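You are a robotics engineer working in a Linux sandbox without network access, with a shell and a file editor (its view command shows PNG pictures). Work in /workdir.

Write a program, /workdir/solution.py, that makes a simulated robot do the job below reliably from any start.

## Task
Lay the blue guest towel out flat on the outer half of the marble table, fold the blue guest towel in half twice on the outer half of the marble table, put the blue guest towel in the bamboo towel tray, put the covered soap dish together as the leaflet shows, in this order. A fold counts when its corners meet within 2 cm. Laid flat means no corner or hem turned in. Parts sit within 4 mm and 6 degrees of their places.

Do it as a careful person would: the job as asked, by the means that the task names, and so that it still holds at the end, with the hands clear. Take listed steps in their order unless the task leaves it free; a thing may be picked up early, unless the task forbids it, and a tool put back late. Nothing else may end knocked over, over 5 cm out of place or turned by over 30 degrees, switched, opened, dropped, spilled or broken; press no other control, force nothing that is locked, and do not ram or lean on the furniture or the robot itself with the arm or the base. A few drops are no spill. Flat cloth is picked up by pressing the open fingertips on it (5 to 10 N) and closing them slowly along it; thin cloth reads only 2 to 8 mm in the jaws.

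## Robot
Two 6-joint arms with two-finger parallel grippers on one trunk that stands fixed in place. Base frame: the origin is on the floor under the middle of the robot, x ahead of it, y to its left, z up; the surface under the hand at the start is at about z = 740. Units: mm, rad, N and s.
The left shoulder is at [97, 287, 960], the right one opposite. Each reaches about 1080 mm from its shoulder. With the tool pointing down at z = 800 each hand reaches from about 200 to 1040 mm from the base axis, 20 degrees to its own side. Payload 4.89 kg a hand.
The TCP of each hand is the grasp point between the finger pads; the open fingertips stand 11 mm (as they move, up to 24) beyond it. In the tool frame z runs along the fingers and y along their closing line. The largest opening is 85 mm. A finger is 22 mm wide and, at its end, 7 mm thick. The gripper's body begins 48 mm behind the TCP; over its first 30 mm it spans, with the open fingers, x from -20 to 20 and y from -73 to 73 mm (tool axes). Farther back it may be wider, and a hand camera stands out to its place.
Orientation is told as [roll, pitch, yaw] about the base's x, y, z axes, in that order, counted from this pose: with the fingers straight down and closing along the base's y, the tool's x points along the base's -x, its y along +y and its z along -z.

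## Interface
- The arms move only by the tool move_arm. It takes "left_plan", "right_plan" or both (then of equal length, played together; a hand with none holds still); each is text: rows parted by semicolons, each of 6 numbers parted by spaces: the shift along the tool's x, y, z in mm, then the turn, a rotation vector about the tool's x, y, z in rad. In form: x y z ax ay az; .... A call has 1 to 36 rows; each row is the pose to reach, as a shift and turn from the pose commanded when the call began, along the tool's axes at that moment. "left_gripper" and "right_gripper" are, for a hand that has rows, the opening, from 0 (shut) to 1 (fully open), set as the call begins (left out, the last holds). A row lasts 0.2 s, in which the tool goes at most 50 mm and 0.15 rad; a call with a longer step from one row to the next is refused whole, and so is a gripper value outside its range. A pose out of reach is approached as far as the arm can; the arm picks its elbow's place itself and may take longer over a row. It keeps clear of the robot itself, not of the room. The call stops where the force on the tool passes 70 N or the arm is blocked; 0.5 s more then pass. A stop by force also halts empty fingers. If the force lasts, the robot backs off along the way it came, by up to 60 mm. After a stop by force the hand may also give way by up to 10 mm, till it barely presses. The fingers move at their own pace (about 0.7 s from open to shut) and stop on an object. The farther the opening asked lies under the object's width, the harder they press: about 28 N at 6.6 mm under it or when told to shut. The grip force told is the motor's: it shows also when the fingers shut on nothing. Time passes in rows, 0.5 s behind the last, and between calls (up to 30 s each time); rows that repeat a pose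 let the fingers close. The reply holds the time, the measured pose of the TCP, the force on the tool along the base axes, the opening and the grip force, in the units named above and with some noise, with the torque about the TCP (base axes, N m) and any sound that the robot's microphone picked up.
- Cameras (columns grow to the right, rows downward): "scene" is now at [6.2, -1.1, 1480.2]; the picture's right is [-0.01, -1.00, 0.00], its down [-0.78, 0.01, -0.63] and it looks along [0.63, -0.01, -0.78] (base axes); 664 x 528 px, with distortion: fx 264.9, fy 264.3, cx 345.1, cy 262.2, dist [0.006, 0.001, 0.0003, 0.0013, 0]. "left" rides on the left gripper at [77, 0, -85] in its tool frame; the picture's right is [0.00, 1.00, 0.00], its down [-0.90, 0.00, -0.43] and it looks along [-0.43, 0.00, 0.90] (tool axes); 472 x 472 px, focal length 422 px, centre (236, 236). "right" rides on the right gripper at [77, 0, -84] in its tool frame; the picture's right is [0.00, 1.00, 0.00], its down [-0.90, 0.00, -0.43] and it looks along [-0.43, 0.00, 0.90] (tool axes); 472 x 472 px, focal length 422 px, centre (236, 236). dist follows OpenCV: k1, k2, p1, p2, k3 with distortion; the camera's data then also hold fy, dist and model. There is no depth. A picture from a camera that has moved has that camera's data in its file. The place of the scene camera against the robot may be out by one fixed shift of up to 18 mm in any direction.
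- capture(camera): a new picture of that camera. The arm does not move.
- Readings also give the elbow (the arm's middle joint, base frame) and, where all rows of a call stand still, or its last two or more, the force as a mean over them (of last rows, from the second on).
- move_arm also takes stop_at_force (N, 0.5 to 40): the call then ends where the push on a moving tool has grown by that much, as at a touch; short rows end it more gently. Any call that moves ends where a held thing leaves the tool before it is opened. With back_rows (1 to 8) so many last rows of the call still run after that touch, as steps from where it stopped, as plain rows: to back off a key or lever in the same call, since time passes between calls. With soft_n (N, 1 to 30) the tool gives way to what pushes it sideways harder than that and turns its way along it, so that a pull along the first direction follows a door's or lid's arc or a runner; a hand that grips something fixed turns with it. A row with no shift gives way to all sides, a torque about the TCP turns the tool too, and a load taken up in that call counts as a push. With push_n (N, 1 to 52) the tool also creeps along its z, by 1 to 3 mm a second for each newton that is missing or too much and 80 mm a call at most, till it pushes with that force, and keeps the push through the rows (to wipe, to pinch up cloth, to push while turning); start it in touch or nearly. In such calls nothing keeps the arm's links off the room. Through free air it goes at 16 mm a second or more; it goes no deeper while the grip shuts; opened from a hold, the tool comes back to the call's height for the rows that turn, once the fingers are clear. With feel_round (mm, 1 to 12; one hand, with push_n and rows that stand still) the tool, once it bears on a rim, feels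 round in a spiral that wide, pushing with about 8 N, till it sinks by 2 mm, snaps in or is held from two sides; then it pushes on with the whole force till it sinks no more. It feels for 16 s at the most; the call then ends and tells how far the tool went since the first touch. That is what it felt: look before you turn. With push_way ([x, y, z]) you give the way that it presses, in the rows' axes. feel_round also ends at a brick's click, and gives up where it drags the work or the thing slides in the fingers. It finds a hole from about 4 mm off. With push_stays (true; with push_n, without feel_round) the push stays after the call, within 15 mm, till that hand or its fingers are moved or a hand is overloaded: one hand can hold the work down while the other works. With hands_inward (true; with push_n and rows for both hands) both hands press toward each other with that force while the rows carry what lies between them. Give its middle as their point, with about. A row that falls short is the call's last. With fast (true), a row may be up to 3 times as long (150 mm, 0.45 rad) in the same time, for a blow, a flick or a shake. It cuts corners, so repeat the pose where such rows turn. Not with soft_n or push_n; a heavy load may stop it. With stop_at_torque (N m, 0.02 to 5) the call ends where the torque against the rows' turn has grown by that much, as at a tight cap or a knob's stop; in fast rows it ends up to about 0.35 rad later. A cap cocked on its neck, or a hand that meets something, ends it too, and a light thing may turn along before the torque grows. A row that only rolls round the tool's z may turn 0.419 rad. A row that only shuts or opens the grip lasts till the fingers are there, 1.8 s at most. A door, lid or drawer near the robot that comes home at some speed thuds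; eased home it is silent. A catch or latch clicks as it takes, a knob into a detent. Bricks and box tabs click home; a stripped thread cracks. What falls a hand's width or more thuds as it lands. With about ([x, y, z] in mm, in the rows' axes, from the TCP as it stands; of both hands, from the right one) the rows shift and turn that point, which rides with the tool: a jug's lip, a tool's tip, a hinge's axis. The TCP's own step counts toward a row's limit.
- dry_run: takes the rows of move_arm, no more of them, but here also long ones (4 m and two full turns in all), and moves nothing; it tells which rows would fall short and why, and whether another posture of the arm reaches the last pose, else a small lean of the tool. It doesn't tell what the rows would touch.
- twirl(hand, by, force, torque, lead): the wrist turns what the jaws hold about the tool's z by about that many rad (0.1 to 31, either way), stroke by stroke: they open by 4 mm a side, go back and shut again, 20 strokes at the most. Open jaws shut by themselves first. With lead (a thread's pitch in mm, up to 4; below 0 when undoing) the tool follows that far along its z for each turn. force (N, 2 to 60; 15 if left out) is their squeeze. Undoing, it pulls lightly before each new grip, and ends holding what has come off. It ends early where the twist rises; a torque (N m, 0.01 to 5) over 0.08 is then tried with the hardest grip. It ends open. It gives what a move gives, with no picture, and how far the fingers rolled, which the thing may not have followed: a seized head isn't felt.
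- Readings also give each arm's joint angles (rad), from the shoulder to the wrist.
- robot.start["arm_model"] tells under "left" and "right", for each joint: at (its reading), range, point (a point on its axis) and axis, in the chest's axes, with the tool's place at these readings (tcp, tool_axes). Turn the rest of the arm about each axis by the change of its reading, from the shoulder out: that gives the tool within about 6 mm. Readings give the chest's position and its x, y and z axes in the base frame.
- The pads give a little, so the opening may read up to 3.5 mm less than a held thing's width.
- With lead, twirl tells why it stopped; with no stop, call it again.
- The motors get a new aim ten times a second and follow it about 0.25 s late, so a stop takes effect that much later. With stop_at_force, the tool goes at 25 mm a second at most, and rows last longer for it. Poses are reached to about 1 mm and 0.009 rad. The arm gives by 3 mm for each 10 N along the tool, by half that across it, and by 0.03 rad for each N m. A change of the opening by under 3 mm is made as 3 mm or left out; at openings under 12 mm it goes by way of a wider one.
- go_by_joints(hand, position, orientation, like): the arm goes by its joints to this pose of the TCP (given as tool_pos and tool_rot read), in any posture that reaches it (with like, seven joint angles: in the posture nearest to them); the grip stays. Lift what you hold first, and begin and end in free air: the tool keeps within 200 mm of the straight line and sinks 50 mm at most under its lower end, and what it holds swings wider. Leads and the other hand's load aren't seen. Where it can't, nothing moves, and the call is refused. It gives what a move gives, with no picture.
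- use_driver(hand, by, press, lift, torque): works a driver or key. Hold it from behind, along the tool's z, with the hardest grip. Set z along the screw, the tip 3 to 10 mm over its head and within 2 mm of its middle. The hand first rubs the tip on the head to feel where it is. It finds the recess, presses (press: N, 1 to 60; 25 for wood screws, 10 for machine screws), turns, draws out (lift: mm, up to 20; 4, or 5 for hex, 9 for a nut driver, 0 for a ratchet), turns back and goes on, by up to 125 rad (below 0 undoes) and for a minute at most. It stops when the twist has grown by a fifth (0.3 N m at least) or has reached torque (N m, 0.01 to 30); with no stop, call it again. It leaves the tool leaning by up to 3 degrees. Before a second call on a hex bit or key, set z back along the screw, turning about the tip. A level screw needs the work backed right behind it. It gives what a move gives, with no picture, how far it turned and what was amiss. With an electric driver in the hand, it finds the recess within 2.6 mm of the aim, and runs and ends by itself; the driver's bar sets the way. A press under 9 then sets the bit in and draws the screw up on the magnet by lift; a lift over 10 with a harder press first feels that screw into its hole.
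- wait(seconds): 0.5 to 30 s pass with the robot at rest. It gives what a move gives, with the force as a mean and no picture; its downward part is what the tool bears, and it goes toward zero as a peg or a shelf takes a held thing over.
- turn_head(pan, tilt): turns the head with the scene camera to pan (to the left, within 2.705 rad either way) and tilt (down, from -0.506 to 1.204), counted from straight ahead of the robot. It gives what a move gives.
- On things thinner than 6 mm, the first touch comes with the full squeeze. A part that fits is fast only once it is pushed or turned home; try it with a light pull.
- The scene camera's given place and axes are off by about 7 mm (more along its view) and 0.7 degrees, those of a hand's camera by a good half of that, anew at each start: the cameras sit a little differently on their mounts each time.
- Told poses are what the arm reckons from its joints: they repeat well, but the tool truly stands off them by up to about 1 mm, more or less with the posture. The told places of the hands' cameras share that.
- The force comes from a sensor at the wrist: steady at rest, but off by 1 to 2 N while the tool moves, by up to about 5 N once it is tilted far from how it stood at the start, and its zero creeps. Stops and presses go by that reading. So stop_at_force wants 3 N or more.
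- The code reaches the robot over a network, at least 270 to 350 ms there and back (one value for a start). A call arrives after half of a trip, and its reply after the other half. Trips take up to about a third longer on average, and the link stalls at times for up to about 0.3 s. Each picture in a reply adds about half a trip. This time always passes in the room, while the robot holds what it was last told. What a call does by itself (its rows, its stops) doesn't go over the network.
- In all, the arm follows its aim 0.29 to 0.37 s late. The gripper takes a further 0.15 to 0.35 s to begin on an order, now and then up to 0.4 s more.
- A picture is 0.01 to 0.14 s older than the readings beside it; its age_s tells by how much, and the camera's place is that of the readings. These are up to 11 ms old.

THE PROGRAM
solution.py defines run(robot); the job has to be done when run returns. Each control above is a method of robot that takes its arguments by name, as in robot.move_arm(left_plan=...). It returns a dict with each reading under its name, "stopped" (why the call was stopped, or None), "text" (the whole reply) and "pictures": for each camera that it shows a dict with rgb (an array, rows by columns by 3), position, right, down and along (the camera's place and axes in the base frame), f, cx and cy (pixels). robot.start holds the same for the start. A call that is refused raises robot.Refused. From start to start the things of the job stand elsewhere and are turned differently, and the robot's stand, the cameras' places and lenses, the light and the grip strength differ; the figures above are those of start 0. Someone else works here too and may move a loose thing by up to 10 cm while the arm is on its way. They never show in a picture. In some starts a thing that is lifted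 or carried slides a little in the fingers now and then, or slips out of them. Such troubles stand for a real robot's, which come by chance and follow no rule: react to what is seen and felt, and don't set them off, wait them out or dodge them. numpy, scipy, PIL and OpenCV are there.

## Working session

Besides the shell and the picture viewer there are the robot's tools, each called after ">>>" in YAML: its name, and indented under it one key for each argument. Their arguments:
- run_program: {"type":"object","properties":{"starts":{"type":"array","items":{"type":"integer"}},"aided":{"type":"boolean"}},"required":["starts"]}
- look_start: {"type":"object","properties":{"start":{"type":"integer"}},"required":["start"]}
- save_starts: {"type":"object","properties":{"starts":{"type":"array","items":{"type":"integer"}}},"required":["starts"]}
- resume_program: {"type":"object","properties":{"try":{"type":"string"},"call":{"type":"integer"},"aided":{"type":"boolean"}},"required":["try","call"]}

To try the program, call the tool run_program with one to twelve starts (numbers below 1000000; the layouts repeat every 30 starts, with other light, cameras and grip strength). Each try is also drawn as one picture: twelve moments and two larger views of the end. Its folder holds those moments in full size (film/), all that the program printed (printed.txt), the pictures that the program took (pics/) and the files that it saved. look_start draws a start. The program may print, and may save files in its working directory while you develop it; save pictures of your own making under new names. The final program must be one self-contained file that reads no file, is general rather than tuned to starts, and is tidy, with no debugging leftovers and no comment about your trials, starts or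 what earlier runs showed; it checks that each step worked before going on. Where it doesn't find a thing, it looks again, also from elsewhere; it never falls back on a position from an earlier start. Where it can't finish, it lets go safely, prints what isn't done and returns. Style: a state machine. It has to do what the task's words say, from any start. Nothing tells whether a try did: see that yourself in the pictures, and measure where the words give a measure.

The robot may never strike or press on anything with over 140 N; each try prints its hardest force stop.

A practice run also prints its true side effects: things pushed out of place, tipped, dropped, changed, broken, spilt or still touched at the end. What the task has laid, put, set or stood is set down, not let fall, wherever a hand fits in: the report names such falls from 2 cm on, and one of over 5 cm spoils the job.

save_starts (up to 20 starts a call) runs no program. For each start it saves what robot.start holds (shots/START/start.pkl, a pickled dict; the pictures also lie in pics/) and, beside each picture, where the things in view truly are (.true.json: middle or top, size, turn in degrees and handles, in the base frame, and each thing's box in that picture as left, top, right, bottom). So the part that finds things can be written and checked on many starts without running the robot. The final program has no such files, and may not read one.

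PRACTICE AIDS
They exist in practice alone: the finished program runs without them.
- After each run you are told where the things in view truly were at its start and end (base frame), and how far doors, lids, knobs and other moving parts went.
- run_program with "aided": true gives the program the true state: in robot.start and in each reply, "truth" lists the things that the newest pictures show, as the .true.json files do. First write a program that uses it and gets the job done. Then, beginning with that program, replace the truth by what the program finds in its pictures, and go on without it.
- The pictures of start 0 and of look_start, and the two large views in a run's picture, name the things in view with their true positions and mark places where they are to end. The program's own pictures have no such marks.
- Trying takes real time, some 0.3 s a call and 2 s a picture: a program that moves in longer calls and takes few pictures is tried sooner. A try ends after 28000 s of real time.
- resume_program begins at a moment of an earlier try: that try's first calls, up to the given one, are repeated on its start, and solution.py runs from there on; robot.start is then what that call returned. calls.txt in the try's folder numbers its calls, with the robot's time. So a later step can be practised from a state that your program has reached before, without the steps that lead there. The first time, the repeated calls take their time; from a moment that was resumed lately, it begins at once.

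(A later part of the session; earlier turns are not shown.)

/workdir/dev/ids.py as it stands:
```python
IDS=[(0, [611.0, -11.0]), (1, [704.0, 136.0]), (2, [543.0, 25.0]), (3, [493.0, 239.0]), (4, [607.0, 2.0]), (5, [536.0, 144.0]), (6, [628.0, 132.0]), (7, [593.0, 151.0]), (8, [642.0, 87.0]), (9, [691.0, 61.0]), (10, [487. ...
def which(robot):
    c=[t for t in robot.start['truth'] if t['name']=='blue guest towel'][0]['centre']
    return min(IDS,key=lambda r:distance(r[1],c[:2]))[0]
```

```bash
cd /workdir; cat src/e_arms.py src/d_towel.py; cat dev/hook.py 2>/dev/null | head -150; cat dev/build.sh
```

```text
# ---------------------------------------------------------------- the arms

OPEN = 85.0
SIDE = {'left': 1, 'right': -1}
PAN_AXIS = {'left': np.array([60.0, 420.0, 960.0]), 'right': np.array([60.0, -420.0, 960.0])}

Leg = namedtuple('Leg', 'poses step', defaults=[45.0])


class Interrupted(Exception):
    """A motion ended before its goal."""


def lean(axes, way, angle):
    """The tool's axes with the wrist leaned toward a level direction."""
    return turn(angle * np.cross(UP, way)) @ axes


def stretch(hand, pose):
    """How far the arm's first wrist joint is from the shoulder at this pose."""
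    wrist = to_base(pose, -242 * UP)
    forward, aside = turn(arm_bearing(hand, wrist) * UP).T[:2]
    out = wrist - 100 * unit(np.cross(pose.axes[:, 2], aside)) - PAN_AXIS[hand]
    return np.hypot(out @ forward, out[2])


def aiming(hand, own, point, axes):
    """Pose that has a point of the tool at a point of the room, leaned toward the shoulder as the reach demands."""
    for angle in np.arange(0, 1.15, 0.02):
        leaned = lean(axes, unit(at(PAN_AXIS[hand] - point, 0)), angle)
        pose = Pose(point - leaned @ own, leaned)
        if stretch(hand, pose) < 790:
            break
    return pose


def reaching(hand, tips, axes, opening=0.0):
    """Pose with the fingertips at a point."""
    return aiming(hand, fingertip(opening) * UP, tips, axes)


def viewpoint(hand, target, away, axes):
    """Pose whose camera has the target in the part of the picture that is clear of the fingers."""
    return aiming(hand, to_base(CAMERA, away * unit([0, -0.17, 1])), target, axes)


def arm_bearing(hand, place):
    """The yaw of the tool at this place when the wrist is in the middle of its range."""
    out = at(place - PAN_AXIS[hand], 0)
    return heading(out) + SIDE[hand] * np.arcsin(134.0 / max(distance(out, 0), 134.0))


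def unwound_yaw(hand, pose):
    """The tool's yaw, counted so that it changes smoothly over the wrist's range."""
    bearing = arm_bearing(hand, pose.place)
    return bearing + wrap(heading(-pose.axes[:, 0]) - bearing)


def turning(hand, start, goal):
    """The spin about the vertical, the way round that the wrist's range allows, and the tilt from pose to pose."""
    spin = unwound_yaw(hand, goal) - unwound_yaw(hand, start)
    return spin, turn_between(turn(spin * UP) @ start.axes, goal.axes)


def between(hand, start, goal, share):
    spin, tilt = turning(hand, start, goal)
    return Pose(start.place + share * (goal.place - start.place), turn(share * spin * UP) @ start.axes @ turn(share * tilt))


def closing_along(way, near):
    """Axes of a downward tool that closes along a level direction, with its yaw near the given one."""
    return downward(near + wrap(heading(way) - np.pi / 2 - near, np.pi))


class Arms:
    """Moves the hands by poses in the base frame and takes their cameras' pictures."""

    def __init__(self, robot):
        self.robot = robot
        self.readings = dict(robot.start)
        self.aim = {hand: self.tool(hand) for hand in HANDS}
        self.grip = {hand: OPEN for hand in HANDS}
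        self.calibration = {hand: UNCALIBRATED for hand in HANDS}

    def tool(self, hand):
        roll, pitch, yaw = self.readings[hand + '_tool_rot']
        return Pose(np.array(self.readings[hand + '_tool_pos'], float), downward(yaw, pitch, roll))

    def opening(self, hand):
        return self.readings[hand + '_width']

    def fingertips(self, hand):
        return to_base(self.tool(hand), UP * fingertip(self.opening(hand)))

    def holds(self, hand):
        return self.opening(hand) > self.grip[hand] + 1.2

    def support(self, hand):
        """The force with which the hand bears on what is under it."""
        return self.readings[hand + '_ft_force'][2]

    def look(self, hand):
        """A picture from the hand at rest. It also tells the tool's pose better than the readings do."""
        picture = self.robot.capture(camera=hand)['pictures'][hand]
        if self.opening(hand) > OPEN - 1 and self.calibration[hand].share < 0.95:
            self.calibration[hand] = max(self.calibration[hand], calibrate(picture), key=lambda found: found.share)
        view = View(picture, self.calibration[hand], self.opening(hand))
        self.aim[hand] = view.tool
        return view

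    def look_from(self, poses):
        """Pictures from the given poses, with the fingers open."""
        self.move(Leg(poses), grip={hand: OPEN for hand in poses}, hold=1)
        for _ in range(2):
            if min(self.opening(hand) for hand in poses) < OPEN - 1:
                self.stay(poses, 2)
        return [self.look(hand) for hand in poses]

    def plan(self, hand, path):
        aim = self.aim[hand]
        rows = [np.r_[to_own(aim, pose.place), turn_between(aim.axes, pose.axes)] for pose in path]
        return '; '.join(' '.join('%.4f' % value for value in row) for row in rows)

    def can_do(self, *legs):
        plans = {hand + '_plan': self.plan(hand, path[::-1 - len(path) // 12][::-1])
                 for hand, path in self.rows(legs).items()}
        try:
            return 'fall short' not in self.robot.dry_run(**plans)['text']
        except self.robot.Refused:
            return False

    def play(self, paths, grip=None, **options):
        """One call of the robot. Returns why it ended early, if it did."""
        for hand, path in paths.items():
            options[hand + '_plan'] = self.plan(hand, path)
        for hand, opening in (grip or {}).items():
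            options[hand + '_gripper'] = opening / OPEN
        try:
            reply = self.robot.move_arm(**options)
        except self.robot.Refused as refusal:
            raise Interrupted(str(refusal))
        self.readings.update(reply)
        self.grip.update(grip or {})
        stop, pushing = reply['stopped'], 'push_n' in options
        for hand, path in paths.items():
            tool = self.tool(hand)
            if distance(tool.place, path[-1].place) > 14 or distance(turn_between(tool.axes, path[-1].axes), 0) > 0.1:
                stop = stop or (None if pushing else 'the %s hand fell short' % hand)
        for hand in HANDS if stop else paths:
            self.aim[hand] = self.tool(hand) if stop or pushing else paths[hand][-1]
        return stop

    def stay(self, hands, rows=1, opening=None, **options):
        grip = None if opening is None else {hand: opening for hand in hands}
        return self.play({hand: [self.aim[hand]] * rows for hand in hands}, grip, **options)

    def rows(self, legs):
        """The legs cut into rows short enough for the robot."""
        now = {hand: self.aim[hand] for leg in legs for hand in leg.poses}
        paths = {hand: [] for hand in now}
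        for leg in legs:
            goal, count = {**now, **leg.poses}, 1
            for hand, start in now.items():
                spin, tilt = turning(hand, start, goal[hand])
                need = max(distance(start.place, goal[hand].place) / leg.step, (abs(spin) + distance(tilt, 0)) / 0.145)
                count = max(count, int(np.ceil(need - 1e-3)))
            for hand, start in now.items():
                paths[hand] += [between(hand, start, goal[hand], row / count) for row in range(1, count + 1)]
            now = goal
        return paths

    def move(self, *legs, grip=None, hold=0):
        paths = {hand: path + path[-1:] * hold for hand, path in self.rows(legs).items()}
        for first in range(0, max(map(len, paths.values())), 36):
            stop = self.play({hand: path[first:first + 36] for hand, path in paths.items()}, grip)
            if stop:
                raise Interrupted(stop)

    def feel(self, leg, force):
        """Move till the force grows by so much. Returns whether it did."""
        stop = self.play({hand: path[:36] for hand, path in self.rows([leg]).items()}, stop_at_force=force)
        if stop and 'force' not in stop and 'push' not in stop:
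            raise Interrupted(stop)
        return bool(stop)

    def rise(self, hands, z):
        """Lift the hands that are lower than z straight up to it."""
        poses = {hand: shifted(self.aim[hand], UP * (z - self.aim[hand].place[2]))
                 for hand in hands if self.aim[hand].place[2] < z - 1}
        if poses:
            self.move(Leg(poses))

    def press(self, hands, force):
        """Let the hands sink till they bear on what is under them."""
        for _ in range(4):
            self.stay(hands, 3, push_n=force)
            if min(self.support(hand) for hand in hands) > 0.45 * force:
                break

    def pinch(self, poses, opening):
        """Press the open fingertips on cloth and shut them along it. Returns whether all hands hold some."""
        above = {hand: shifted(pose, 60 * UP) for hand, pose in poses.items()}
        self.move(Leg(above), Leg(poses, 30), grip={hand: opening for hand in poses})
        self.press(poses, 7)
        self.stay(poses, 2, opening=0, push_n=7)
        if all(self.holds(hand) for hand in poses):
            return True
        self.release(poses, opening)
        return False

    def release(self, hands, opening, back=45.0):
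        """Open the fingers and draw them back along their length."""
        self.stay(hands, opening=opening)
        self.move(Leg({hand: shifted(self.aim[hand], -back * self.aim[hand].axes[:, 2]) for hand in hands}, 15))


def dragging(ends, axes, way, length, run, floor, last, step):
    """Legs that lay hanging cloth down: its hem is drawn along the floor for run, then the rest is paid out.

    ends and axes give each hand's last fingertip place and orientation, last its height over the floor.
    """
    stations = ((-run, length + 40, 45), (-run, length + 12, 30), (15 - run, length - 15, 15),
                (0.12 * length, length - 30, step), (0.44 * length, 0.68 * length, step),
                (0.72 * length, 0.33 * length, step), (length - 30, last + 16, step), (length, last, 12))
    return [Leg({hand: reaching(hand, at(end + way * (along - length), floor + max(height, last)), axes[hand])
                 for hand, end in ends.items()}, pace) for along, height, pace in stations]


# ---------------------------------------------------------------- the towel

TOWEL_LENGTH, TOWEL_WIDTH = 448.0, 298.0
LAYER = 6.5

End = namedtuple('End', 'middle width')
Tip = namedtuple('Tip', 'place inward clutter')


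class Cloth:
    """The towel's outline in a chart."""

    def __init__(self, chart, mask):
        self.chart = chart
        contour = max(cv2.findContours(mask.astype(np.uint8), cv2.RETR_EXTERNAL, cv2.CHAIN_APPROX_NONE)[0], key=len)
        self.mask = cv2.drawContours(np.zeros(mask.shape, np.uint8), [contour], -1, 1, cv2.FILLED) > 0
        cells = contour[:, 0, ::-1]
        in_view = cv2.erode(chart.seen.astype(np.uint8), np.ones((7, 7)), borderValue=0)[tuple(cells.T)] > 0
        self.whole = bool(in_view.all())
        self.outline = chart.place(cells[in_view])
        self.middle = chart.points[self.mask].mean(0)
        self.area = self.mask.sum() * chart.cell ** 2
        self.depth = cv2.distanceTransform(self.mask.astype(np.uint8), cv2.DIST_L2, 5) * chart.cell
        self.box, self.length, self.width = chart.box(self.mask)

    def around(self, point, radius):
        """Share of the disc round a point that the cloth covers, and the way to that cloth's middle."""
        offsets = np.mgrid[-radius:radius:25j, -radius:radius:25j, 0:1].reshape(3, -1).T
        offsets = offsets[np.linalg.norm(offsets, axis=1) <= radius]
        covered = self.chart.read(self.mask, point + offsets)
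        return covered.mean(), unit(covered @ offsets)

    def tips(self):
        """The points that stick out of the outline; a free, smooth corner has little clutter."""
        hull = cv2.convexHull(self.outline[:, :2].astype(np.float32), returnPoints=False)[:, 0]
        sharpness = [(self.around(point, 22)[0] + self.around(point, 45)[0], k) for k, point in
                     enumerate(self.outline[hull])]
        tips = []
        for score, k in sorted(sharpness):
            point = self.outline[hull[k]]
            if score < 0.8 and all(distance(point, tip.place) > 60 for tip in tips):
                crowding = np.mean([self.around(point, radius)[0] for radius in (45, 90)])
                tips.append(Tip(point, self.around(point, 45)[1], crowding + self.wrinkles(point)))
        return tips

    def wrinkles(self, point):
        """How uneven the cloth's shading is near a point."""
        inner = cv2.erode(self.mask.astype(np.uint8), np.ones((7, 7))) > 0
        inner &= np.linalg.norm(self.chart.points - point, axis=-1) < 65
        slope = np.hypot(*np.gradient(np.log(brightness(self.chart.rgb) + 10), self.chart.cell))
        return float(min(4 * slope[inner].mean(), 0.12)) if inner.any() else 0.12

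    def hem_between(self, one, other):
        """Whether the outline runs straight between two points, for the length of one of the towel's edges."""
        line, aside = np.linspace(one, other, 16)[1:-1], 14 * unit(np.cross(other - one, UP))
        contrast = self.chart.read(self.mask, line + aside) - self.chart.read(self.mask, line - aside)
        length = distance(one[:2], other[:2])
        return abs(contrast.mean()) > 0.75 and min(abs(length + 10 - edge) for edge in (TOWEL_LENGTH, TOWEL_WIDTH)) < 28

    def lengthwise(self):
        """The direction of the long side, pointing to the left."""
        return self.box.axes[:, 0] * np.sign(self.box.axes[1, 0] or 1)

    def end(self, outward):
        """The middle of the edge that faces outward and the cloth's width near it, or None if not in view."""
        across = np.cross(UP, outward)
        ahead, aside = self.outline @ outward, self.outline @ across
        depth = ahead.max() - ahead
        flanks = aside[(depth > 30) & (depth < 90)]
        if len(flanks) < 20 or np.ptp(flanks) < 80:
            return None
        split = (flanks.min() + flanks.max()) / 2
        low, high = np.median(flanks[flanks < split]), np.median(flanks[flanks > split])
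        edge = ahead[(depth < 60) & (abs(aside - (low + high) / 2) < 0.35 * (high - low))]
        if len(edge) < 20:
            return None
        return End(at(edge.mean() * outward + (low + high) / 2 * across, TABLE_Z), float(high - low))

    def corner(self, first, second, near):
        """Where the two straight edges next to a corner meet, and how much of its tip is missing.

        first and second are roughly the edges' outward normals; near is roughly the corner.
        """
        nearby = self.outline[np.linalg.norm((self.outline - near)[:, :2], axis=1) < 110]
        if len(nearby) < 20:
            return None, np.inf
        tip = nearby[np.argmax(nearby @ (first + second))]
        lines = []
        for normal, along in ((first, second), (second, first)):
            back, inset = (tip - nearby) @ along, (tip - nearby) @ normal
            edge = (back > 12) & (back < 70) & (inset < back)
            if edge.sum() < 8:
                return None, np.inf
            lines.append(np.polyfit(back[edge], inset[edge], 1))
        (slope_a, inset_a), (slope_b, inset_b) = lines
        insets = np.linalg.solve([[1, -slope_a], [-slope_b, 1]], [inset_a, inset_b])
        point = tip - insets[0] * first - insets[1] * second
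        return point, distance(point, tip) + 30 * abs(slope_a + slope_b)

    def corners(self):
        """The four corners in turn, the first two on one short side, and the worst flaw among them."""
        along, across = self.box.axes[:, 0], self.box.axes[:, 1]
        found = [self.corner(a * along, b * across, to_base(self.box, (a * self.length / 2, b * self.width / 2, 0)))
                 for a, b in ((1, 1), (1, -1), (-1, -1), (-1, 1))]
        return [point for point, _ in found], max(flaw for _, flaw in found)

    def lies_flat(self):
        corners, flaw = self.corners()
        if not self.whole or flaw > 20:
            return False
        sides = np.linalg.norm(corners - np.roll(corners, -1, 0), axis=1)
        return bool((sides > np.tile([TOWEL_WIDTH - 20, TOWEL_LENGTH - 28], 2)).all()
                    and self.area > 0.9 * TOWEL_LENGTH * TOWEL_WIDTH)

    def lies_folded(self):
        return 0.85 * self.length * self.width < self.area < 0.65 * TOWEL_LENGTH * TOWEL_WIDTH

    def shows_inner_hem(self):
        """Whether a hem lies well inside the outline. It shows as a thin dark line in a fine chart."""
        light = np.log(self.chart.rgb[..., 1:].mean(-1) + 10)
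        thin = np.clip(cv2.GaussianBlur(light, (0, 0), 1.5) - cv2.GaussianBlur(light, (0, 0), 0.6), -0.03, 0.03)
        for angle in np.radians(np.arange(0, 180, 7.5)):
            x, y = int(round(15 * np.cos(angle))), int(round(15 * np.sin(angle)))
            line = cv2.line(np.zeros((31, 31), np.float32), (15 - x, 15 - y), (15 + x, 15 + y), 1)
            if cv2.filter2D(thin * (self.depth > 24), -1, line / line.sum()).max() > 0.023:
                return True
        return False


def find_cloth(views, middle, z, size=(560, 760), cell=1.5):
    chart = Chart(views, middle, size, z, cell)
    blue = blueness(chart.rgb)
    patches = chart.blobs(blue > 45, 4000, speck=3)
    if not patches:
        return None
    return Cloth(chart, chart.blobs(blue > 0.45 * np.median(blue[patches[0]]), 4000, speck=3)[0])


def find_tips(views, middle):
    """Tips of the towel's outline; those that two cameras show are placed where their rays meet."""
    sightings = []
    for view in views:
        cloth = find_cloth([view], middle, TABLE_Z + LAYER)
        sightings += [(tip, view) for tip in (cloth.tips() if cloth else [])]
    tips = []
    for tip, view in sorted(sightings, key=lambda entry: distance(entry[0].place, entry[1].camera.place)):
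        if any(distance(tip.place[:2], known.place[:2]) < 55 for known in tips):
            continue
        ray = view.camera.place - tip.place
        for twin, other in sightings:
            if other is not view and distance(twin.place, tip.place) < 55:
                rays = np.c_[ray, twin.place - other.camera.place]
                shares = np.linalg.lstsq(rays, twin.place - tip.place, rcond=None)[0]
                if distance(rays @ shares, twin.place - tip.place) < 10:
                    rise = np.clip(shares[0] * ray[2], 0, 40)
                    tip = Tip(tip.place + ray * rise / ray[2], tip.inward, (tip.clutter + twin.clutter) / 2)
                break
        tips.append(tip)
    return sorted(tips, key=lambda tip: tip.clutter)


# ---- development hook (not part of the final program)
import builtins, pickle, time, traceback
_log=open('log.txt','w'); LOG=[]; TRUTH={}
np.set_printoptions(precision=1,suppress=True,linewidth=220)
def say(*a): builtins.print(*a,file=_log,flush=True)
def print(*a): say('!!',*a); builtins.print(*a)
class Spy:
    def __init__(s,robot): s.r=robot; s.start=robot.start; s.last=dict(robot.start); s.state=''; s.n=0; s.job=None
    def __getattr__(s,k): return getattr(s.r,k)
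    def move_arm(s,**a):
        o=s.r.move_arm(**a); s.last.update(o); s.n+=1
        hs=[h for h in HANDS if h+'_plan' in a]
        say('  %3d %5.1f'%(s.n,o['t']),'%2d'%(a[hs[0]+'_plan'].count(';')+1),' | '.join('%s %s F%s g%d w%.1f'%(h[0],np.array(o[h+'_tool_pos']),np.round(o[h+'_ft_force']).astype(int),o[h+'_gripper_force'],o[h+'_width']) for h in hs),
            ' '.join(k for k in a if not k.startswith(HANDS)),(o['stopped'] or '')[:110])
        return o
    def capture(s,camera):
        o=s.r.capture(camera=camera); s.n+=1
        LOG.append(dict(tag=s.state,cam=camera,pic=o['pictures'][camera],truth=o.get('truth'),width=s.last.get(camera+'_width'),n=s.n,t=s.last['t']))
        for t in o.get('truth') or []:
            if t['name']=='blue guest towel':
                C=np.array(t['own_corners']).astype(int)
                if TRUTH.get('C')!=C.tolist(): say('      towel',C.tolist(),t['lies_open'])
                TRUTH['C']=C.tolist()
        return o
def spread(C): return max(distance(a[:2],b[:2]) for a in C for b in C)
def result(tag):
    if 'C' not in TRUTH: return
    C=np.array(TRUTH['C'])
    if tag=='flat':
        m=C.mean(0); k=lambda a,b:int(np.argmax((C-m)@(a,b,0))); TRUTH['k']=[k(-1,1),k(1,1),k(1,-1),k(-1,-1)]; return
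    C=C[TRUTH['k']]
    if tag=='F1': say('RESULT F1 left',C[1]-C[0],'right',C[2]-C[3],'base',C[0],C[3])
    else: say('RESULT',tag,C[2]-C[3],C[1]-C[3],C[0]-C[3],'base',C[3],'spread %.0f'%spread(C))
def _note(self,*a):
    if a[0]=='look': self.arms.robot.capture('right'); result(a[1]); return
    say('    NOTE',*[round(x,1) if isinstance(x,float) else x for x in a])
Job.note=_note
Job0={}
def _wrap(name):
    f=Job0[name]=getattr(Job,name)
    def g(self):
        self.arms.robot.state=name; say(name,'(call %d)'%self.arms.robot.n)
        if name=='fold_lengthwise': result('flat')
        if name=='take_corners': say('    NOTE true',[int(min(distance(t.place[:2],c[:2]) for c in np.array(TRUTH['C']))) for t in self.hold.tips.values()] if 'C' in TRUTH else '')
        out=f(self)
        if name=='find_surroundings': say('    front %.0f limit %.0f'%(self.front,self.limit))
        if name=='inspect_towel':
            K,fl=self.cloth.corners(); say('    whole',self.cloth.whole,'area %.3f flaw %.1f'%(self.cloth.area/448/298,fl),np.linalg.norm(K-np.roll(K,-1,0),axis=1) if fl<999 else '','fill %.2f'%(self.cloth.area/self.cloth.length/self.cloth.width),[(t.place,round(t.clutter,2)) for t in self.hold.tips.values()] if out==self.take_corners else '')
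        if name=='check_strip': result('F1')
        if name=='fold_across': result('F2')
        if name in('slide_to_edge','stow'): result(name)
        if name in('fold_across','stow') and self.cloth: say('    stack %.1f %.1f'%(self.cloth.length,self.cloth.width),self.cloth.whole)
        return ROUTE(self,name,out)
    g.__name__=name; setattr(Job,name,g)
for _n in 'survey find_surroundings make_room return_tray inspect_towel take_corners lay_out lay_in_line find_stack shake_out fold_lengthwise check_strip fold_across check_stack slide_to_edge stow check_tray find_dish fetch_part look_for_part place_part check_part recover finish'.split():
    if hasattr(Job,_n): _wrap(_n)
_fit=Shape.fit
def _fit2(self,views,start,slack,*a):
    p,q=_fit(self,views,start,slack,*a); import sys
    who=sys._getframe(1).f_code.co_name
    if who.startswith('<'): who=sys._getframe(2).f_code.co_name; who=sys._getframe(3).f_code.co_name if who=='best_fit' else who
    if who in('examine','place_part','check_part','find_dish','slide_tray'):
        nm=[k for k in('TRAY','DISH','GRID','SOAP','COVER') if globals()[k] is self][0]
        say('    fit',nm,self.middle(p),'yaw %.1f tilt %.1f q %.2f'%(np.degrees(heading(p.axes[:,0])),np.degrees(tilt_of(p)),q),'d',to_own(start,self.middle(p))-self.size*UP/2)
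        tn={'DISH':'china soap dish','GRID':'bamboo drain grid','SOAP':'lavender guest soap','COVER':'china soap dish cover'}.get(nm)
        T=[t for t in LOG[-1]['truth'] or [] if t['name']==tn]
        if T: t=min(T,key=lambda t:distance(t['centre'],self.middle(p))); say('        true',t['centre'],t['yaw'],t['tilt'],'err',self.middle(p)-t['centre'])
        LOG[-1].setdefault('fits',[]).append((nm,tuple(start),tuple(p),q,len(views)))
    return p,q
Shape.fit=_fit2
_play=Arms.play
def _play2(self,paths,grip=None,**o):
    stop=_play(self,paths,grip,**o)
    if stop and 'short' in stop:
        for h,p in paths.items(): say('    SHORT',h,p[-1].place,self.tool(h).place,turn_between(self.tool(h).axes,p[-1].axes)*57.3,np.array(self.readings[h+'_joint angles'])*57.3)
        say('    TEXT',self.readings['text'][:700].replace('\n',' / '))
    return stop
Arms.play=_play2
def ROUTE(job,name,out): return out
def SETUP(job,robot): pass
def run(robot):
    t0=time.time(); spy=Spy(robot); job=Job(spy); SETUP(job,robot)
    try: job.run()
    except Exception: say(traceback.format_exc()); builtins.print(traceback.format_exc()[-600:])
    finally: pickle.dump(LOG,open('log.pkl','wb')); say('wall %.0f'%(time.time()-t0))
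#!/bin/sh
cd /workdir
if [ "$1" = final ]; then cat src/?_*.py > solution.py; else cat src/?_*.py dev/hook.py dev/ids.py "$@" > solution.py; fi
python3 -m py_compile solution.py && wc -l solution.py
```

```bash
cd /workdir; dev/build.sh dev/x11.py
```

```text
1869 solution.py
```

>>> run_program:
  starts: [2,5,6,8,9,11]
  aided: true

```text
start 2: the program ran to its end; ended at 804 s after 389 calls; force stops 1, the hardest at 70 N; side effects: gs tray was pushed out of place; picture: runs/020_start2/film.png
truly, at the start (base frame, mm): blue guest towel middle [543.0, 25.0, 761.0], its own corners [[640.0, -52.0, 743.0], [534.0, -12.0, 743.0], [422.0, -39.0, 785.0], [557.0, 190.0, 747.0]], 32% lying open; outer half of the marble table top [613.0, 50.0, 740.0], turned 90.0 degrees; tray top [544.0, -250.0, 746.0], turned -91.0 degrees; bamboo drain grid middle [474.0, 445.0, 759.0], turned -94.0 degrees; lavender guest soap middle [430.0, 302.0, 756.0], turned 62.0 degrees; lavender guest soap middle [507.0, 301.0, 757.0], turned -103.0 degrees; china soap dish cover middle [733.0, 405.0, 787.0], turned -90.0 degrees; china soap dish middle [620.0, 405.0, 758.0], turned -90.0 degrees; soap board middle [608.0, 405.0, 744.0], turned -90.0 degrees; bamboo towel tray middle [544.0, -250.0, 754.0], turned -91.0 degrees
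truly, at the end (base frame, mm): blue guest towel middle [507.0, -97.0, 751.0], its own corners [[438.0, -208.0, 748.0], [435.0, -193.0, 743.0], [439.0, -196.0, 760.0], [440.0, -209.0, 754.0]], 27% lying open; outer half of the marble table top [613.0, 50.0, 740.0], turned 90.0 degrees; tray top [544.0, -442.0, 746.0], turned -91.0 degrees; bamboo drain grid middle [474.0, 445.0, 759.0], turned -94.0 degrees; lavender guest soap middle [430.0, 302.0, 756.0], turned 62.0 degrees; lavender guest soap middle [507.0, 301.0, 757.0], turned -103.0 degrees; china soap dish cover middle [733.0, 405.0, 787.0], turned -90.0 degrees; china soap dish middle [620.0, 405.0, 758.0], turned -90.0 degrees; soap board middle [608.0, 405.0, 744.0], turned -90.0 degrees; bamboo towel tray middle [544.0, -442.0, 754.0], turned -91.0 degrees
Interrupted: stopped in row 6 (right hand): the force on the tool passed its limit at 70 N (the readings are from after the stop); the commanded pose is now the measured one
Not done: fold the towel in half again
Not done: put the towel in the tray
Not done: put the soap dish together

start 5: the program ran to its end; ended at 804 s after 379 calls; force stops 1, the hardest at 70 N; side effects: gs tray was pushed out of place; picture: runs/020_start5/film.png
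truly, at the start (base frame, mm): blue guest towel middle [536.0, 144.0, 759.0], its own corners [[632.0, 55.0, 743.0], [519.0, 100.0, 743.0], [409.0, 86.0, 786.0], [563.0, 300.0, 747.0]], 32% lying open; outer half of the marble table top [563.0, 100.0, 740.0], turned 90.0 degrees; tray top [481.0, -254.0, 746.0], turned -88.0 degrees; bamboo drain grid middle [404.0, 487.0, 759.0], turned 55.0 degrees; lavender guest soap middle [463.0, 357.0, 758.0], turned -44.0 degrees; lavender guest soap middle [623.0, 350.0, 756.0], turned 175.0 degrees; china soap dish cover middle [738.0, 530.0, 784.0], turned 143.0 degrees; china soap dish middle [570.0, 455.0, 758.0], turned -90.0 degrees; soap board middle [558.0, 455.0, 744.0], turned -90.0 degrees; bamboo towel tray middle [481.0, -254.0, 754.0], turned -88.0 degrees
truly, at the end (base frame, mm): blue guest towel middle [488.0, -407.0, 761.0], its own corners [[415.0, -497.0, 749.0], [417.0, -509.0, 750.0], [421.0, -510.0, 757.0], [422.0, -509.0, 774.0]], 24% lying open; outer half of the marble table top [563.0, 100.0, 740.0], turned 90.0 degrees; tray top [481.0, -393.0, 746.0], turned -88.0 degrees; bamboo drain grid middle [404.0, 487.0, 759.0], turned 55.0 degrees; lavender guest soap middle [463.0, 357.0, 758.0], turned -44.0 degrees; lavender guest soap middle [623.0, 350.0, 756.0], turned 175.0 degrees; china soap dish cover middle [738.0, 530.0, 784.0], turned 143.0 degrees; bamboo towel tray middle [481.0, -393.0, 754.0], turned -88.0 degrees; china soap dish middle [570.0, 455.0, 758.0], turned -90.0 degrees; soap board middle [558.0, 455.0, 744.0], turned -90.0 degrees
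Interrupted: stopped in row 6 (right hand): the force on the tool passed its limit at 70 N (the readings are from after the stop); the commanded pose is now the measured one
Not done: put the towel in the tray
Not done: put the soap dish together

start 6: the program ran to its end; ended at 817 s after 393 calls; force stops 1, the hardest at 70 N; side effects: gs tray was pushed out of place; picture: runs/020_start6/film.png
truly, at the start (base frame, mm): blue guest towel middle [628.0, 132.0, 761.0], its own corners [[727.0, 54.0, 743.0], [616.0, 92.0, 743.0], [497.0, 71.0, 779.0], [646.0, 296.0, 747.0]], 32% lying open; outer half of the marble table top [663.0, 100.0, 740.0], turned 90.0 degrees; tray top [580.0, -259.0, 746.0], turned -88.0 degrees; bamboo drain grid middle [515.0, 523.0, 755.0], turned -21.0 degrees; lavender guest soap middle [509.0, 373.0, 759.0], turned -68.0 degrees; lavender guest soap middle [578.0, 405.0, 759.0], turned -93.0 degrees; china soap dish cover middle [840.0, 537.0, 784.0], turned -75.0 degrees; bamboo towel tray middle [580.0, -259.0, 754.0], turned -88.0 degrees; soap board middle [658.0, 455.0, 744.0], turned -90.0 degrees; china soap dish middle [670.0, 455.0, 758.0], turned -90.0 degrees
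truly, at the end (base frame, mm): blue guest towel middle [589.0, 80.0, 746.0], its own corners [[546.0, -153.0, 758.0], [542.0, -143.0, 743.0], [506.0, 302.0, 748.0], [502.0, 290.0, 752.0]], 52% lying open; outer half of the marble table top [663.0, 100.0, 740.0], turned 90.0 degrees; tray top [580.0, -380.0, 746.0], turned -88.0 degrees; bamboo drain grid middle [515.0, 523.0, 755.0], turned -21.0 degrees; lavender guest soap middle [509.0, 373.0, 759.0], turned -68.0 degrees; lavender guest soap middle [578.0, 405.0, 759.0], turned -93.0 degrees; china soap dish cover middle [840.0, 537.0, 784.0], turned -75.0 degrees; bamboo towel tray middle [580.0, -380.0, 754.0], turned -88.0 degrees; soap board middle [658.0, 455.0, 744.0], turned -90.0 degrees
Interrupted: stopped in row 6 (right hand): the force on the tool passed its limit at 70 N (the readings are from after the stop); the commanded pose is now the measured one
Not done: fold the towel in half
Not done: fold the towel in half again
Not done: put the towel in the tray
Not done: put the soap dish together

start 8: the program ran to its end; ended at 806 s after 391 calls; force stops 0; side effects: gs tray was pushed out of place; picture: runs/020_start8/film.png
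truly, at the start (base frame, mm): blue guest towel middle [642.0, 87.0, 758.0], its own corners [[737.0, -3.0, 743.0], [626.0, 43.0, 743.0], [477.0, 54.0, 764.0], [673.0, 255.0, 747.0]], 36% lying open; tray top [598.0, -330.0, 746.0], turned -90.0 degrees; bamboo drain grid middle [523.0, 496.0, 758.0], turned -164.0 degrees; lavender guest soap middle [530.0, 384.0, 759.0], turned -152.0 degrees; lavender guest soap middle [769.0, 312.0, 759.0], turned 31.0 degrees; china soap dish cover middle [808.0, 489.0, 786.0], turned 30.0 degrees; china soap dish middle [670.0, 405.0, 758.0], turned -90.0 degrees; soap board middle [658.0, 405.0, 744.0], turned -90.0 degrees; bamboo towel tray middle [598.0, -330.0, 754.0], turned -90.0 degrees
truly, at the end (base frame, mm): blue guest towel middle [671.0, -92.0, 759.0], its own corners [[613.0, -88.0, 743.0], [624.0, 91.0, 751.0], [635.0, -14.0, 743.0], [620.0, -92.0, 757.0]], 30% lying open; outer half of the marble table top [663.0, 50.0, 740.0], turned 90.0 degrees; tray top [599.0, -438.0, 746.0], turned -90.0 degrees; bamboo drain grid middle [523.0, 496.0, 758.0], turned -164.0 degrees; lavender guest soap middle [530.0, 384.0, 759.0], turned -152.0 degrees; lavender guest soap middle [769.0, 312.0, 759.0], turned 31.0 degrees; china soap dish cover middle [808.0, 489.0, 786.0], turned 30.0 degrees; bamboo towel tray middle [599.0, -438.0, 754.0], turned -90.0 degrees; china soap dish middle [670.0, 405.0, 758.0], turned -90.0 degrees; soap board middle [658.0, 405.0, 744.0], turned -90.0 degrees
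Not done: lay the towel out flat
Not done: fold the towel in half
Not done: fold the towel in half again
Not done: put the towel in the tray
Not done: put the soap dish together

start 9: the program ran to its end; ended at 803 s after 413 calls; force stops 0; side effects: gs tray was pushed out of place; gs towel is still touched; picture: runs/020_start9/film.png
truly, at the start (base frame, mm): blue guest towel middle [691.0, 61.0, 762.0], its own corners [[785.0, -17.0, 743.0], [676.0, 23.0, 742.0], [586.0, -12.0, 774.0], [717.0, 216.0, 747.0]], 28% lying open; outer half of the marble table top [663.0, 100.0, 740.0], turned 90.0 degrees; tray top [578.0, -280.0, 746.0], turned -90.0 degrees; bamboo drain grid middle [510.0, 515.0, 759.0], turned 135.0 degrees; lavender guest soap middle [477.0, 353.0, 756.0], turned -160.0 degrees; lavender guest soap middle [552.0, 362.0, 759.0], turned -107.0 degrees; china soap dish cover middle [798.0, 515.0, 787.0], turned 9.0 degrees; china soap dish middle [670.0, 455.0, 758.0], turned -90.0 degrees; soap board middle [658.0, 455.0, 744.0], turned -90.0 degrees; bamboo towel tray middle [578.0, -280.0, 754.0], turned -90.0 degrees
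truly, at the end (base frame, mm): blue guest towel middle [654.0, 4.0, 752.0], its own corners [[730.0, -140.0, 755.0], [648.0, 33.0, 770.0], [558.0, 187.0, 762.0], [677.0, 148.0, 743.0]], 36% lying open; outer half of the marble table top [663.0, 100.0, 740.0], turned 90.0 degrees; tray top [578.0, -390.0, 746.0], turned -90.0 degrees; bamboo drain grid middle [510.0, 515.0, 759.0], turned 135.0 degrees; lavender guest soap middle [477.0, 353.0, 756.0], turned -160.0 degrees; lavender guest soap middle [552.0, 367.0, 759.0], turned -112.0 degrees; china soap dish cover middle [798.0, 515.0, 787.0], turned 9.0 degrees; bamboo towel tray middle [578.0, -390.0, 754.0], turned -90.0 degrees; soap board middle [658.0, 455.0, 744.0], turned -90.0 degrees; china soap dish middle [670.0, 455.0, 758.0], turned -90.0 degrees; soap dish leaflet middle [976.0, 108.0, 873.0], turned -71.0 degrees
Interrupted: stopped in row 13 (left hand): the held thing left the tool; the commanded pose is now the measured one
Interrupted: stopped in row 6 (left hand): the held thing left the tool; the commanded pose is now the measured one
Interrupted: stopped in row 3 (right hand): the held thing left the tool; the commanded pose is now the measured one
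Not done: lay the towel out flat
Not done: fold the towel in half
Not done: fold the towel in half again
Not done: put the towel in the tray
Not done: put the soap dish together

start 11: the program ran to its end; ended at 802 s after 400 calls; force stops 2, the hardest at 70 N; side effects: gs tray was pushed out of place; gs towel is still touched; picture: runs/020_start11/film.png
truly, at the start (base frame, mm): blue guest towel middle [548.0, 130.0, 758.0], its own corners [[655.0, 51.0, 746.0], [538.0, 81.0, 743.0], [414.0, 53.0, 768.0], [547.0, 288.0, 747.0]], 33% lying open; outer half of the marble table top [563.0, 150.0, 740.0], turned 90.0 degrees; tray top [496.0, -232.0, 746.0], turned -91.0 degrees; bamboo drain grid middle [412.0, 586.0, 755.0], turned -180.0 degrees; lavender guest soap middle [377.0, 405.0, 756.0], turned -73.0 degrees; lavender guest soap middle [443.0, 499.0, 759.0], turned 159.0 degrees; china soap dish cover middle [683.0, 505.0, 787.0], turned -90.0 degrees; soap dish leaflet middle [800.0, 154.0, 873.0], turned -73.0 degrees; china soap dish middle [570.0, 505.0, 758.0], turned -90.0 degrees; soap board middle [558.0, 505.0, 744.0], turned -90.0 degrees; bamboo towel tray middle [496.0, -232.0, 754.0], turned -91.0 degrees
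truly, at the end (base frame, mm): blue guest towel middle [572.0, 91.0, 751.0], its own corners [[568.0, 312.0, 742.0], [485.0, 164.0, 743.0], [628.0, -163.0, 748.0], [578.0, -35.0, 743.0]], 44% lying open; outer half of the marble table top [563.0, 150.0, 740.0], turned 90.0 degrees; tray top [498.0, -344.0, 746.0], turned -91.0 degrees; bamboo drain grid middle [412.0, 586.0, 755.0], turned -180.0 degrees; lavender guest soap middle [377.0, 405.0, 756.0], turned -73.0 degrees; lavender guest soap middle [443.0, 499.0, 759.0], turned 159.0 degrees; china soap dish middle [570.0, 505.0, 758.0], turned -90.0 degrees; soap board middle [558.0, 505.0, 744.0], turned -90.0 degrees; bamboo towel tray middle [498.0, -344.0, 754.0], turned -91.0 degrees; soap dish leaflet middle [813.0, 156.0, 873.0], turned -77.0 degrees
Interrupted: stopped in row 6 (right hand): the force on the tool passed its limit at 70 N (the readings are from after the stop); the commanded pose is now the measured one
Interrupted: stopped in row 6 (right hand): the force on the tool passed its limit at 70 N (the readings are from after the stop); the commanded pose is now the measured one
Not done: lay the towel out flat
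Not done: fold the towel in half
Not done: fold the towel in half again
Not done: put the towel in the tray
Not done: put the soap dish together
```

```bash
cd /workdir; cat dev/s.sh; dev/s.sh 020
```

```text
#!/bin/sh
# state sequence of a run, compact
for d in /workdir/runs/$1*; do echo "== $(basename $d) $(grep -m1 '^start' $d/log.txt | cut -d' ' -f3-): $(awk '/^ +[0-9]+ +[0-9.]+ /{t=$2} /^    whole/{printf "(%s)", $4} /NOTE true/{gsub(/ /,""); printf "%s", substr($0,9)} /NOTEhalf|NOTE half/{printf "(h%d)", $3} /NOTE pinched/{printf "(w%s)", $NF} /^!!/{printf " {%s}", substr($0,4,70)} /^Traceback/{printf " TRACEBACK"} /^FORCED/{printf " FORCED"} /^[a-z_]+ \(call/{printf " %s",$1} END{printf " t=%d", t}' $d/log.txt | sed 's/ survey find_surroundings//; s/ make_room/ m/g; s/inspect_towel/I/g; s/take_corners/T/g; s/lay_out/L/g; s/shake_out/SH/g; s/lay_in_line/LN/g; s/fold_lengthwise/F1/g; s/check_strip/c1/g; s/fold_across/F2/g; s/check_stack/c2/g; s/slide_to_edge/sl/g; s/return_tray/rt/g; s/find_dish/D/g; s/fetch_part/f/g; s/place_part/p/g; s/check_part/c/g; s/look_for_part/lk/g')"; done
== 020_start11 [3, 1, 2]:  m m I(0.321) T[1,2] L(h120) I(0.968) F1 c1 F2 c2 sl stow {Interrupted: stopped in row 6 (right hand): the force on the tool pass} recover LN I(0.255) SH(w4.1) LN I(0.426) T[61,2] L(h216) I(0.573) T[2,3] L(h120) I(0.977) T[4,1] L(h128) I(0.975) T[4,8] L(h125) I(0.981) F1 c1 F2 c2 I(0.260) SH(w4.4) LN I(0.424) T[102,2] L(h217) I(0.543) T[2,3] L(h128) I(0.981) T[3,3] L(h207) I(0.976) F1 c1 F2 c2 sl stow {Interrupted: stopped in row 6 (right hand): the force on the tool pass} recover find_stack c2 FORCED I(0.260) SH(w4.4) LN I(0.423) T[3,63] {Not done: lay the towel out flat} {Not done: fold the towel in half} {Not done: fold the towel in half again} {Not done: put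 the towel in the tray} {Not done: put the soap dish together} t=801
== 020_start2 [1, 3, 2]:  m m I(0.306) T[2,4] L(h122) I(0.967) F1 c1 FORCED I(0.494) SH(w3.6) LN I(0.515) T[88,1] L(h232) I(0.532) T[3,3] L(h235) I(0.585) T[1,2] L(h122) I(0.980) T[2,3] L(h205) I(0.974) F1 c1 F2 c2 sl stow {Interrupted: stopped in row 6 (right hand): the force on the tool pass} recover LN I(0.246) SH(w4.0) LN I(0.481) T[93,2] L(h222) I(0.549) T[0,1] L(h131) I(0.971) F1 c1 F2 c2 I(0.260) SH(w2.8) LN I(0.477) T[108,90] L(h207) I(0.503) T[2,1] L(h202) I(0.981) F1 c1 F2 {Not done: fold the towel in half again} {Not done: put the towel in the tray} {Not done: put the soap dish together} t=803
== 020_start5 [2, 3, 1]:  m m I(0.308) T[2,3] L(h124) I(0.962) F1 c1 F2 c2 FORCED I(0.254) SH(w4.0) LN I(0.487) T[83,3] L(h217) I(0.491) T[55,3] L(h234) I(0.746) T[1,4] L(h124) I(0.973) F1 c1 F2 c2 I(0.267) SH(w7.2)(w6.4)(w6.0) I(0.258) SH(w4.0) LN I(0.257) T[194,2] L(h172) LN I(0.403) T[2,7] L(h234) I(0.442) T[2,0] L(h189) I(0.492) T[7,4] I(0.506) T[2,4] L(h128) I(0.975) F1 c1 F2 c2 sl stow {Interrupted: stopped in row 6 (right hand): the force on the tool pass} recover find_stack {Not done: put the towel in the tray} {Not done: put the soap dish together} t=803
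== 020_start6 [3, 2, 1]:  m m I(0.310) T[3,7] L(h121) I(0.965) T[4,1] L(h132) I(0.984) F1 c1 F2 c2 sl stow {Interrupted: stopped in row 6 (right hand): the force on the tool pass} recover LN I(0.253) SH(w5.2) LN I(0.396) T[56,1] L(h223) I(0.489) T[58,1] L(h232) I(0.457) T[4,1] L(h108) LN I(0.379) T[2,2] L(h234) I(0.474) T[1,21] L(h92) LN I(0.438) T[15,4] L(h231) I(0.518) T[6,1] L(h117) I(0.957) F1 c1 F2 c2 I(0.259) SH(w7.2)(w4.4) LN I(0.654) T[2,134] L(h223) I(0.635) T[3,133] L(h223) I(0.641) T[2,2] L(h134) I(0.962) F1 {Not done: fold the towel in half} {Not done: fold the towel in half again} {Not done: put the towel in the tray} {Not done: put the soap dish together} t=816
== 020_start8 [1, 2, 3]:  m m I(0.344) T[7,1] L(h119) I(0.965) F1 c1 FORCED I(0.487) SH(w4.5) LN I(0.352) T[14,59] I(0.352) T[15,58] L(h234) I(0.483) T[6,2] L(h110) I(0.925) T[5,4] L(h129) I(0.956) F1 c1 F2 c2 I(0.268) SH(w6.3)(w0.0)(w3.8) LN I(0.281) T[4,165] L(h173) LN I(0.496) T[8,3] L(h234) I(0.433) T[6,2] L(h117) I(0.966) F1 c1 F2 c2 FORCED I(0.253) SH(w2.8) LN I(0.397) T[71,4] L(h216) I(0.616) T[5,4] L(h123) I(0.970) F1 c1 F2 c2 I(0.263) SH(w6.3)(w4.9) LN {Not done: lay the towel out flat} {Not done: fold the towel in half} {Not done: fold the towel in half again} {Not done: put the towel in the tray} {Not done: put the soap dish together} t=805
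== 020_start9 [2, 1, 3]:  m m I(0.254) T[4,3] L(h122) I(0.955) F1 c1 F2 c2 FORCED I(0.251) SH(w6.3)(w6.7)(w6.7) I(0.246) SH(w3.6) LN I(0.453) T[3,86] I(0.445) T[45,71] I(0.445) T[45,69] I(0.445) T[45,71] I(0.445) T[48,70] I(0.444) SH(w3.6) LN I(0.329) T[41,86] L(h168) LN I(0.372) T[68,1] L(h229) I(0.567) T[87,5] L(h225) I(0.607) T[4,2] L(h234) I(0.524) T[2,2] L {Interrupted: stopped in row 13 (left hand): the held thing left the to} recover LN I(0.457) T[4,65] I(0.457) T[4,56] I(0.457) T[4,61] I(0.458) T[4,62] I(0.458) T[4,62] I(0.457) SH(w3.6) LN {Interrupted: stopped in row 6 (left hand): the held thing left the too} recover I(0.185) SH(w9.7)(w6.7)(w16.0) I(0.213) SH(w14.5)(w11.5)(w14.1) I(0.224) SH(w12.4)(w8.8)(w8.4) I(0.232) SH(w2.3) LN {Interrupted: stopped in row 3 (right hand): the held thing left the to} recover I(0.237) SH(w2.7) LN I(0.354) T[3,58] {Not done: lay the towel out flat} {Not done: fold the towel in half} {Not done: fold the towel in half again} {Not done: put the towel in the tray} {Not done: put the soap dish together} t=803
```

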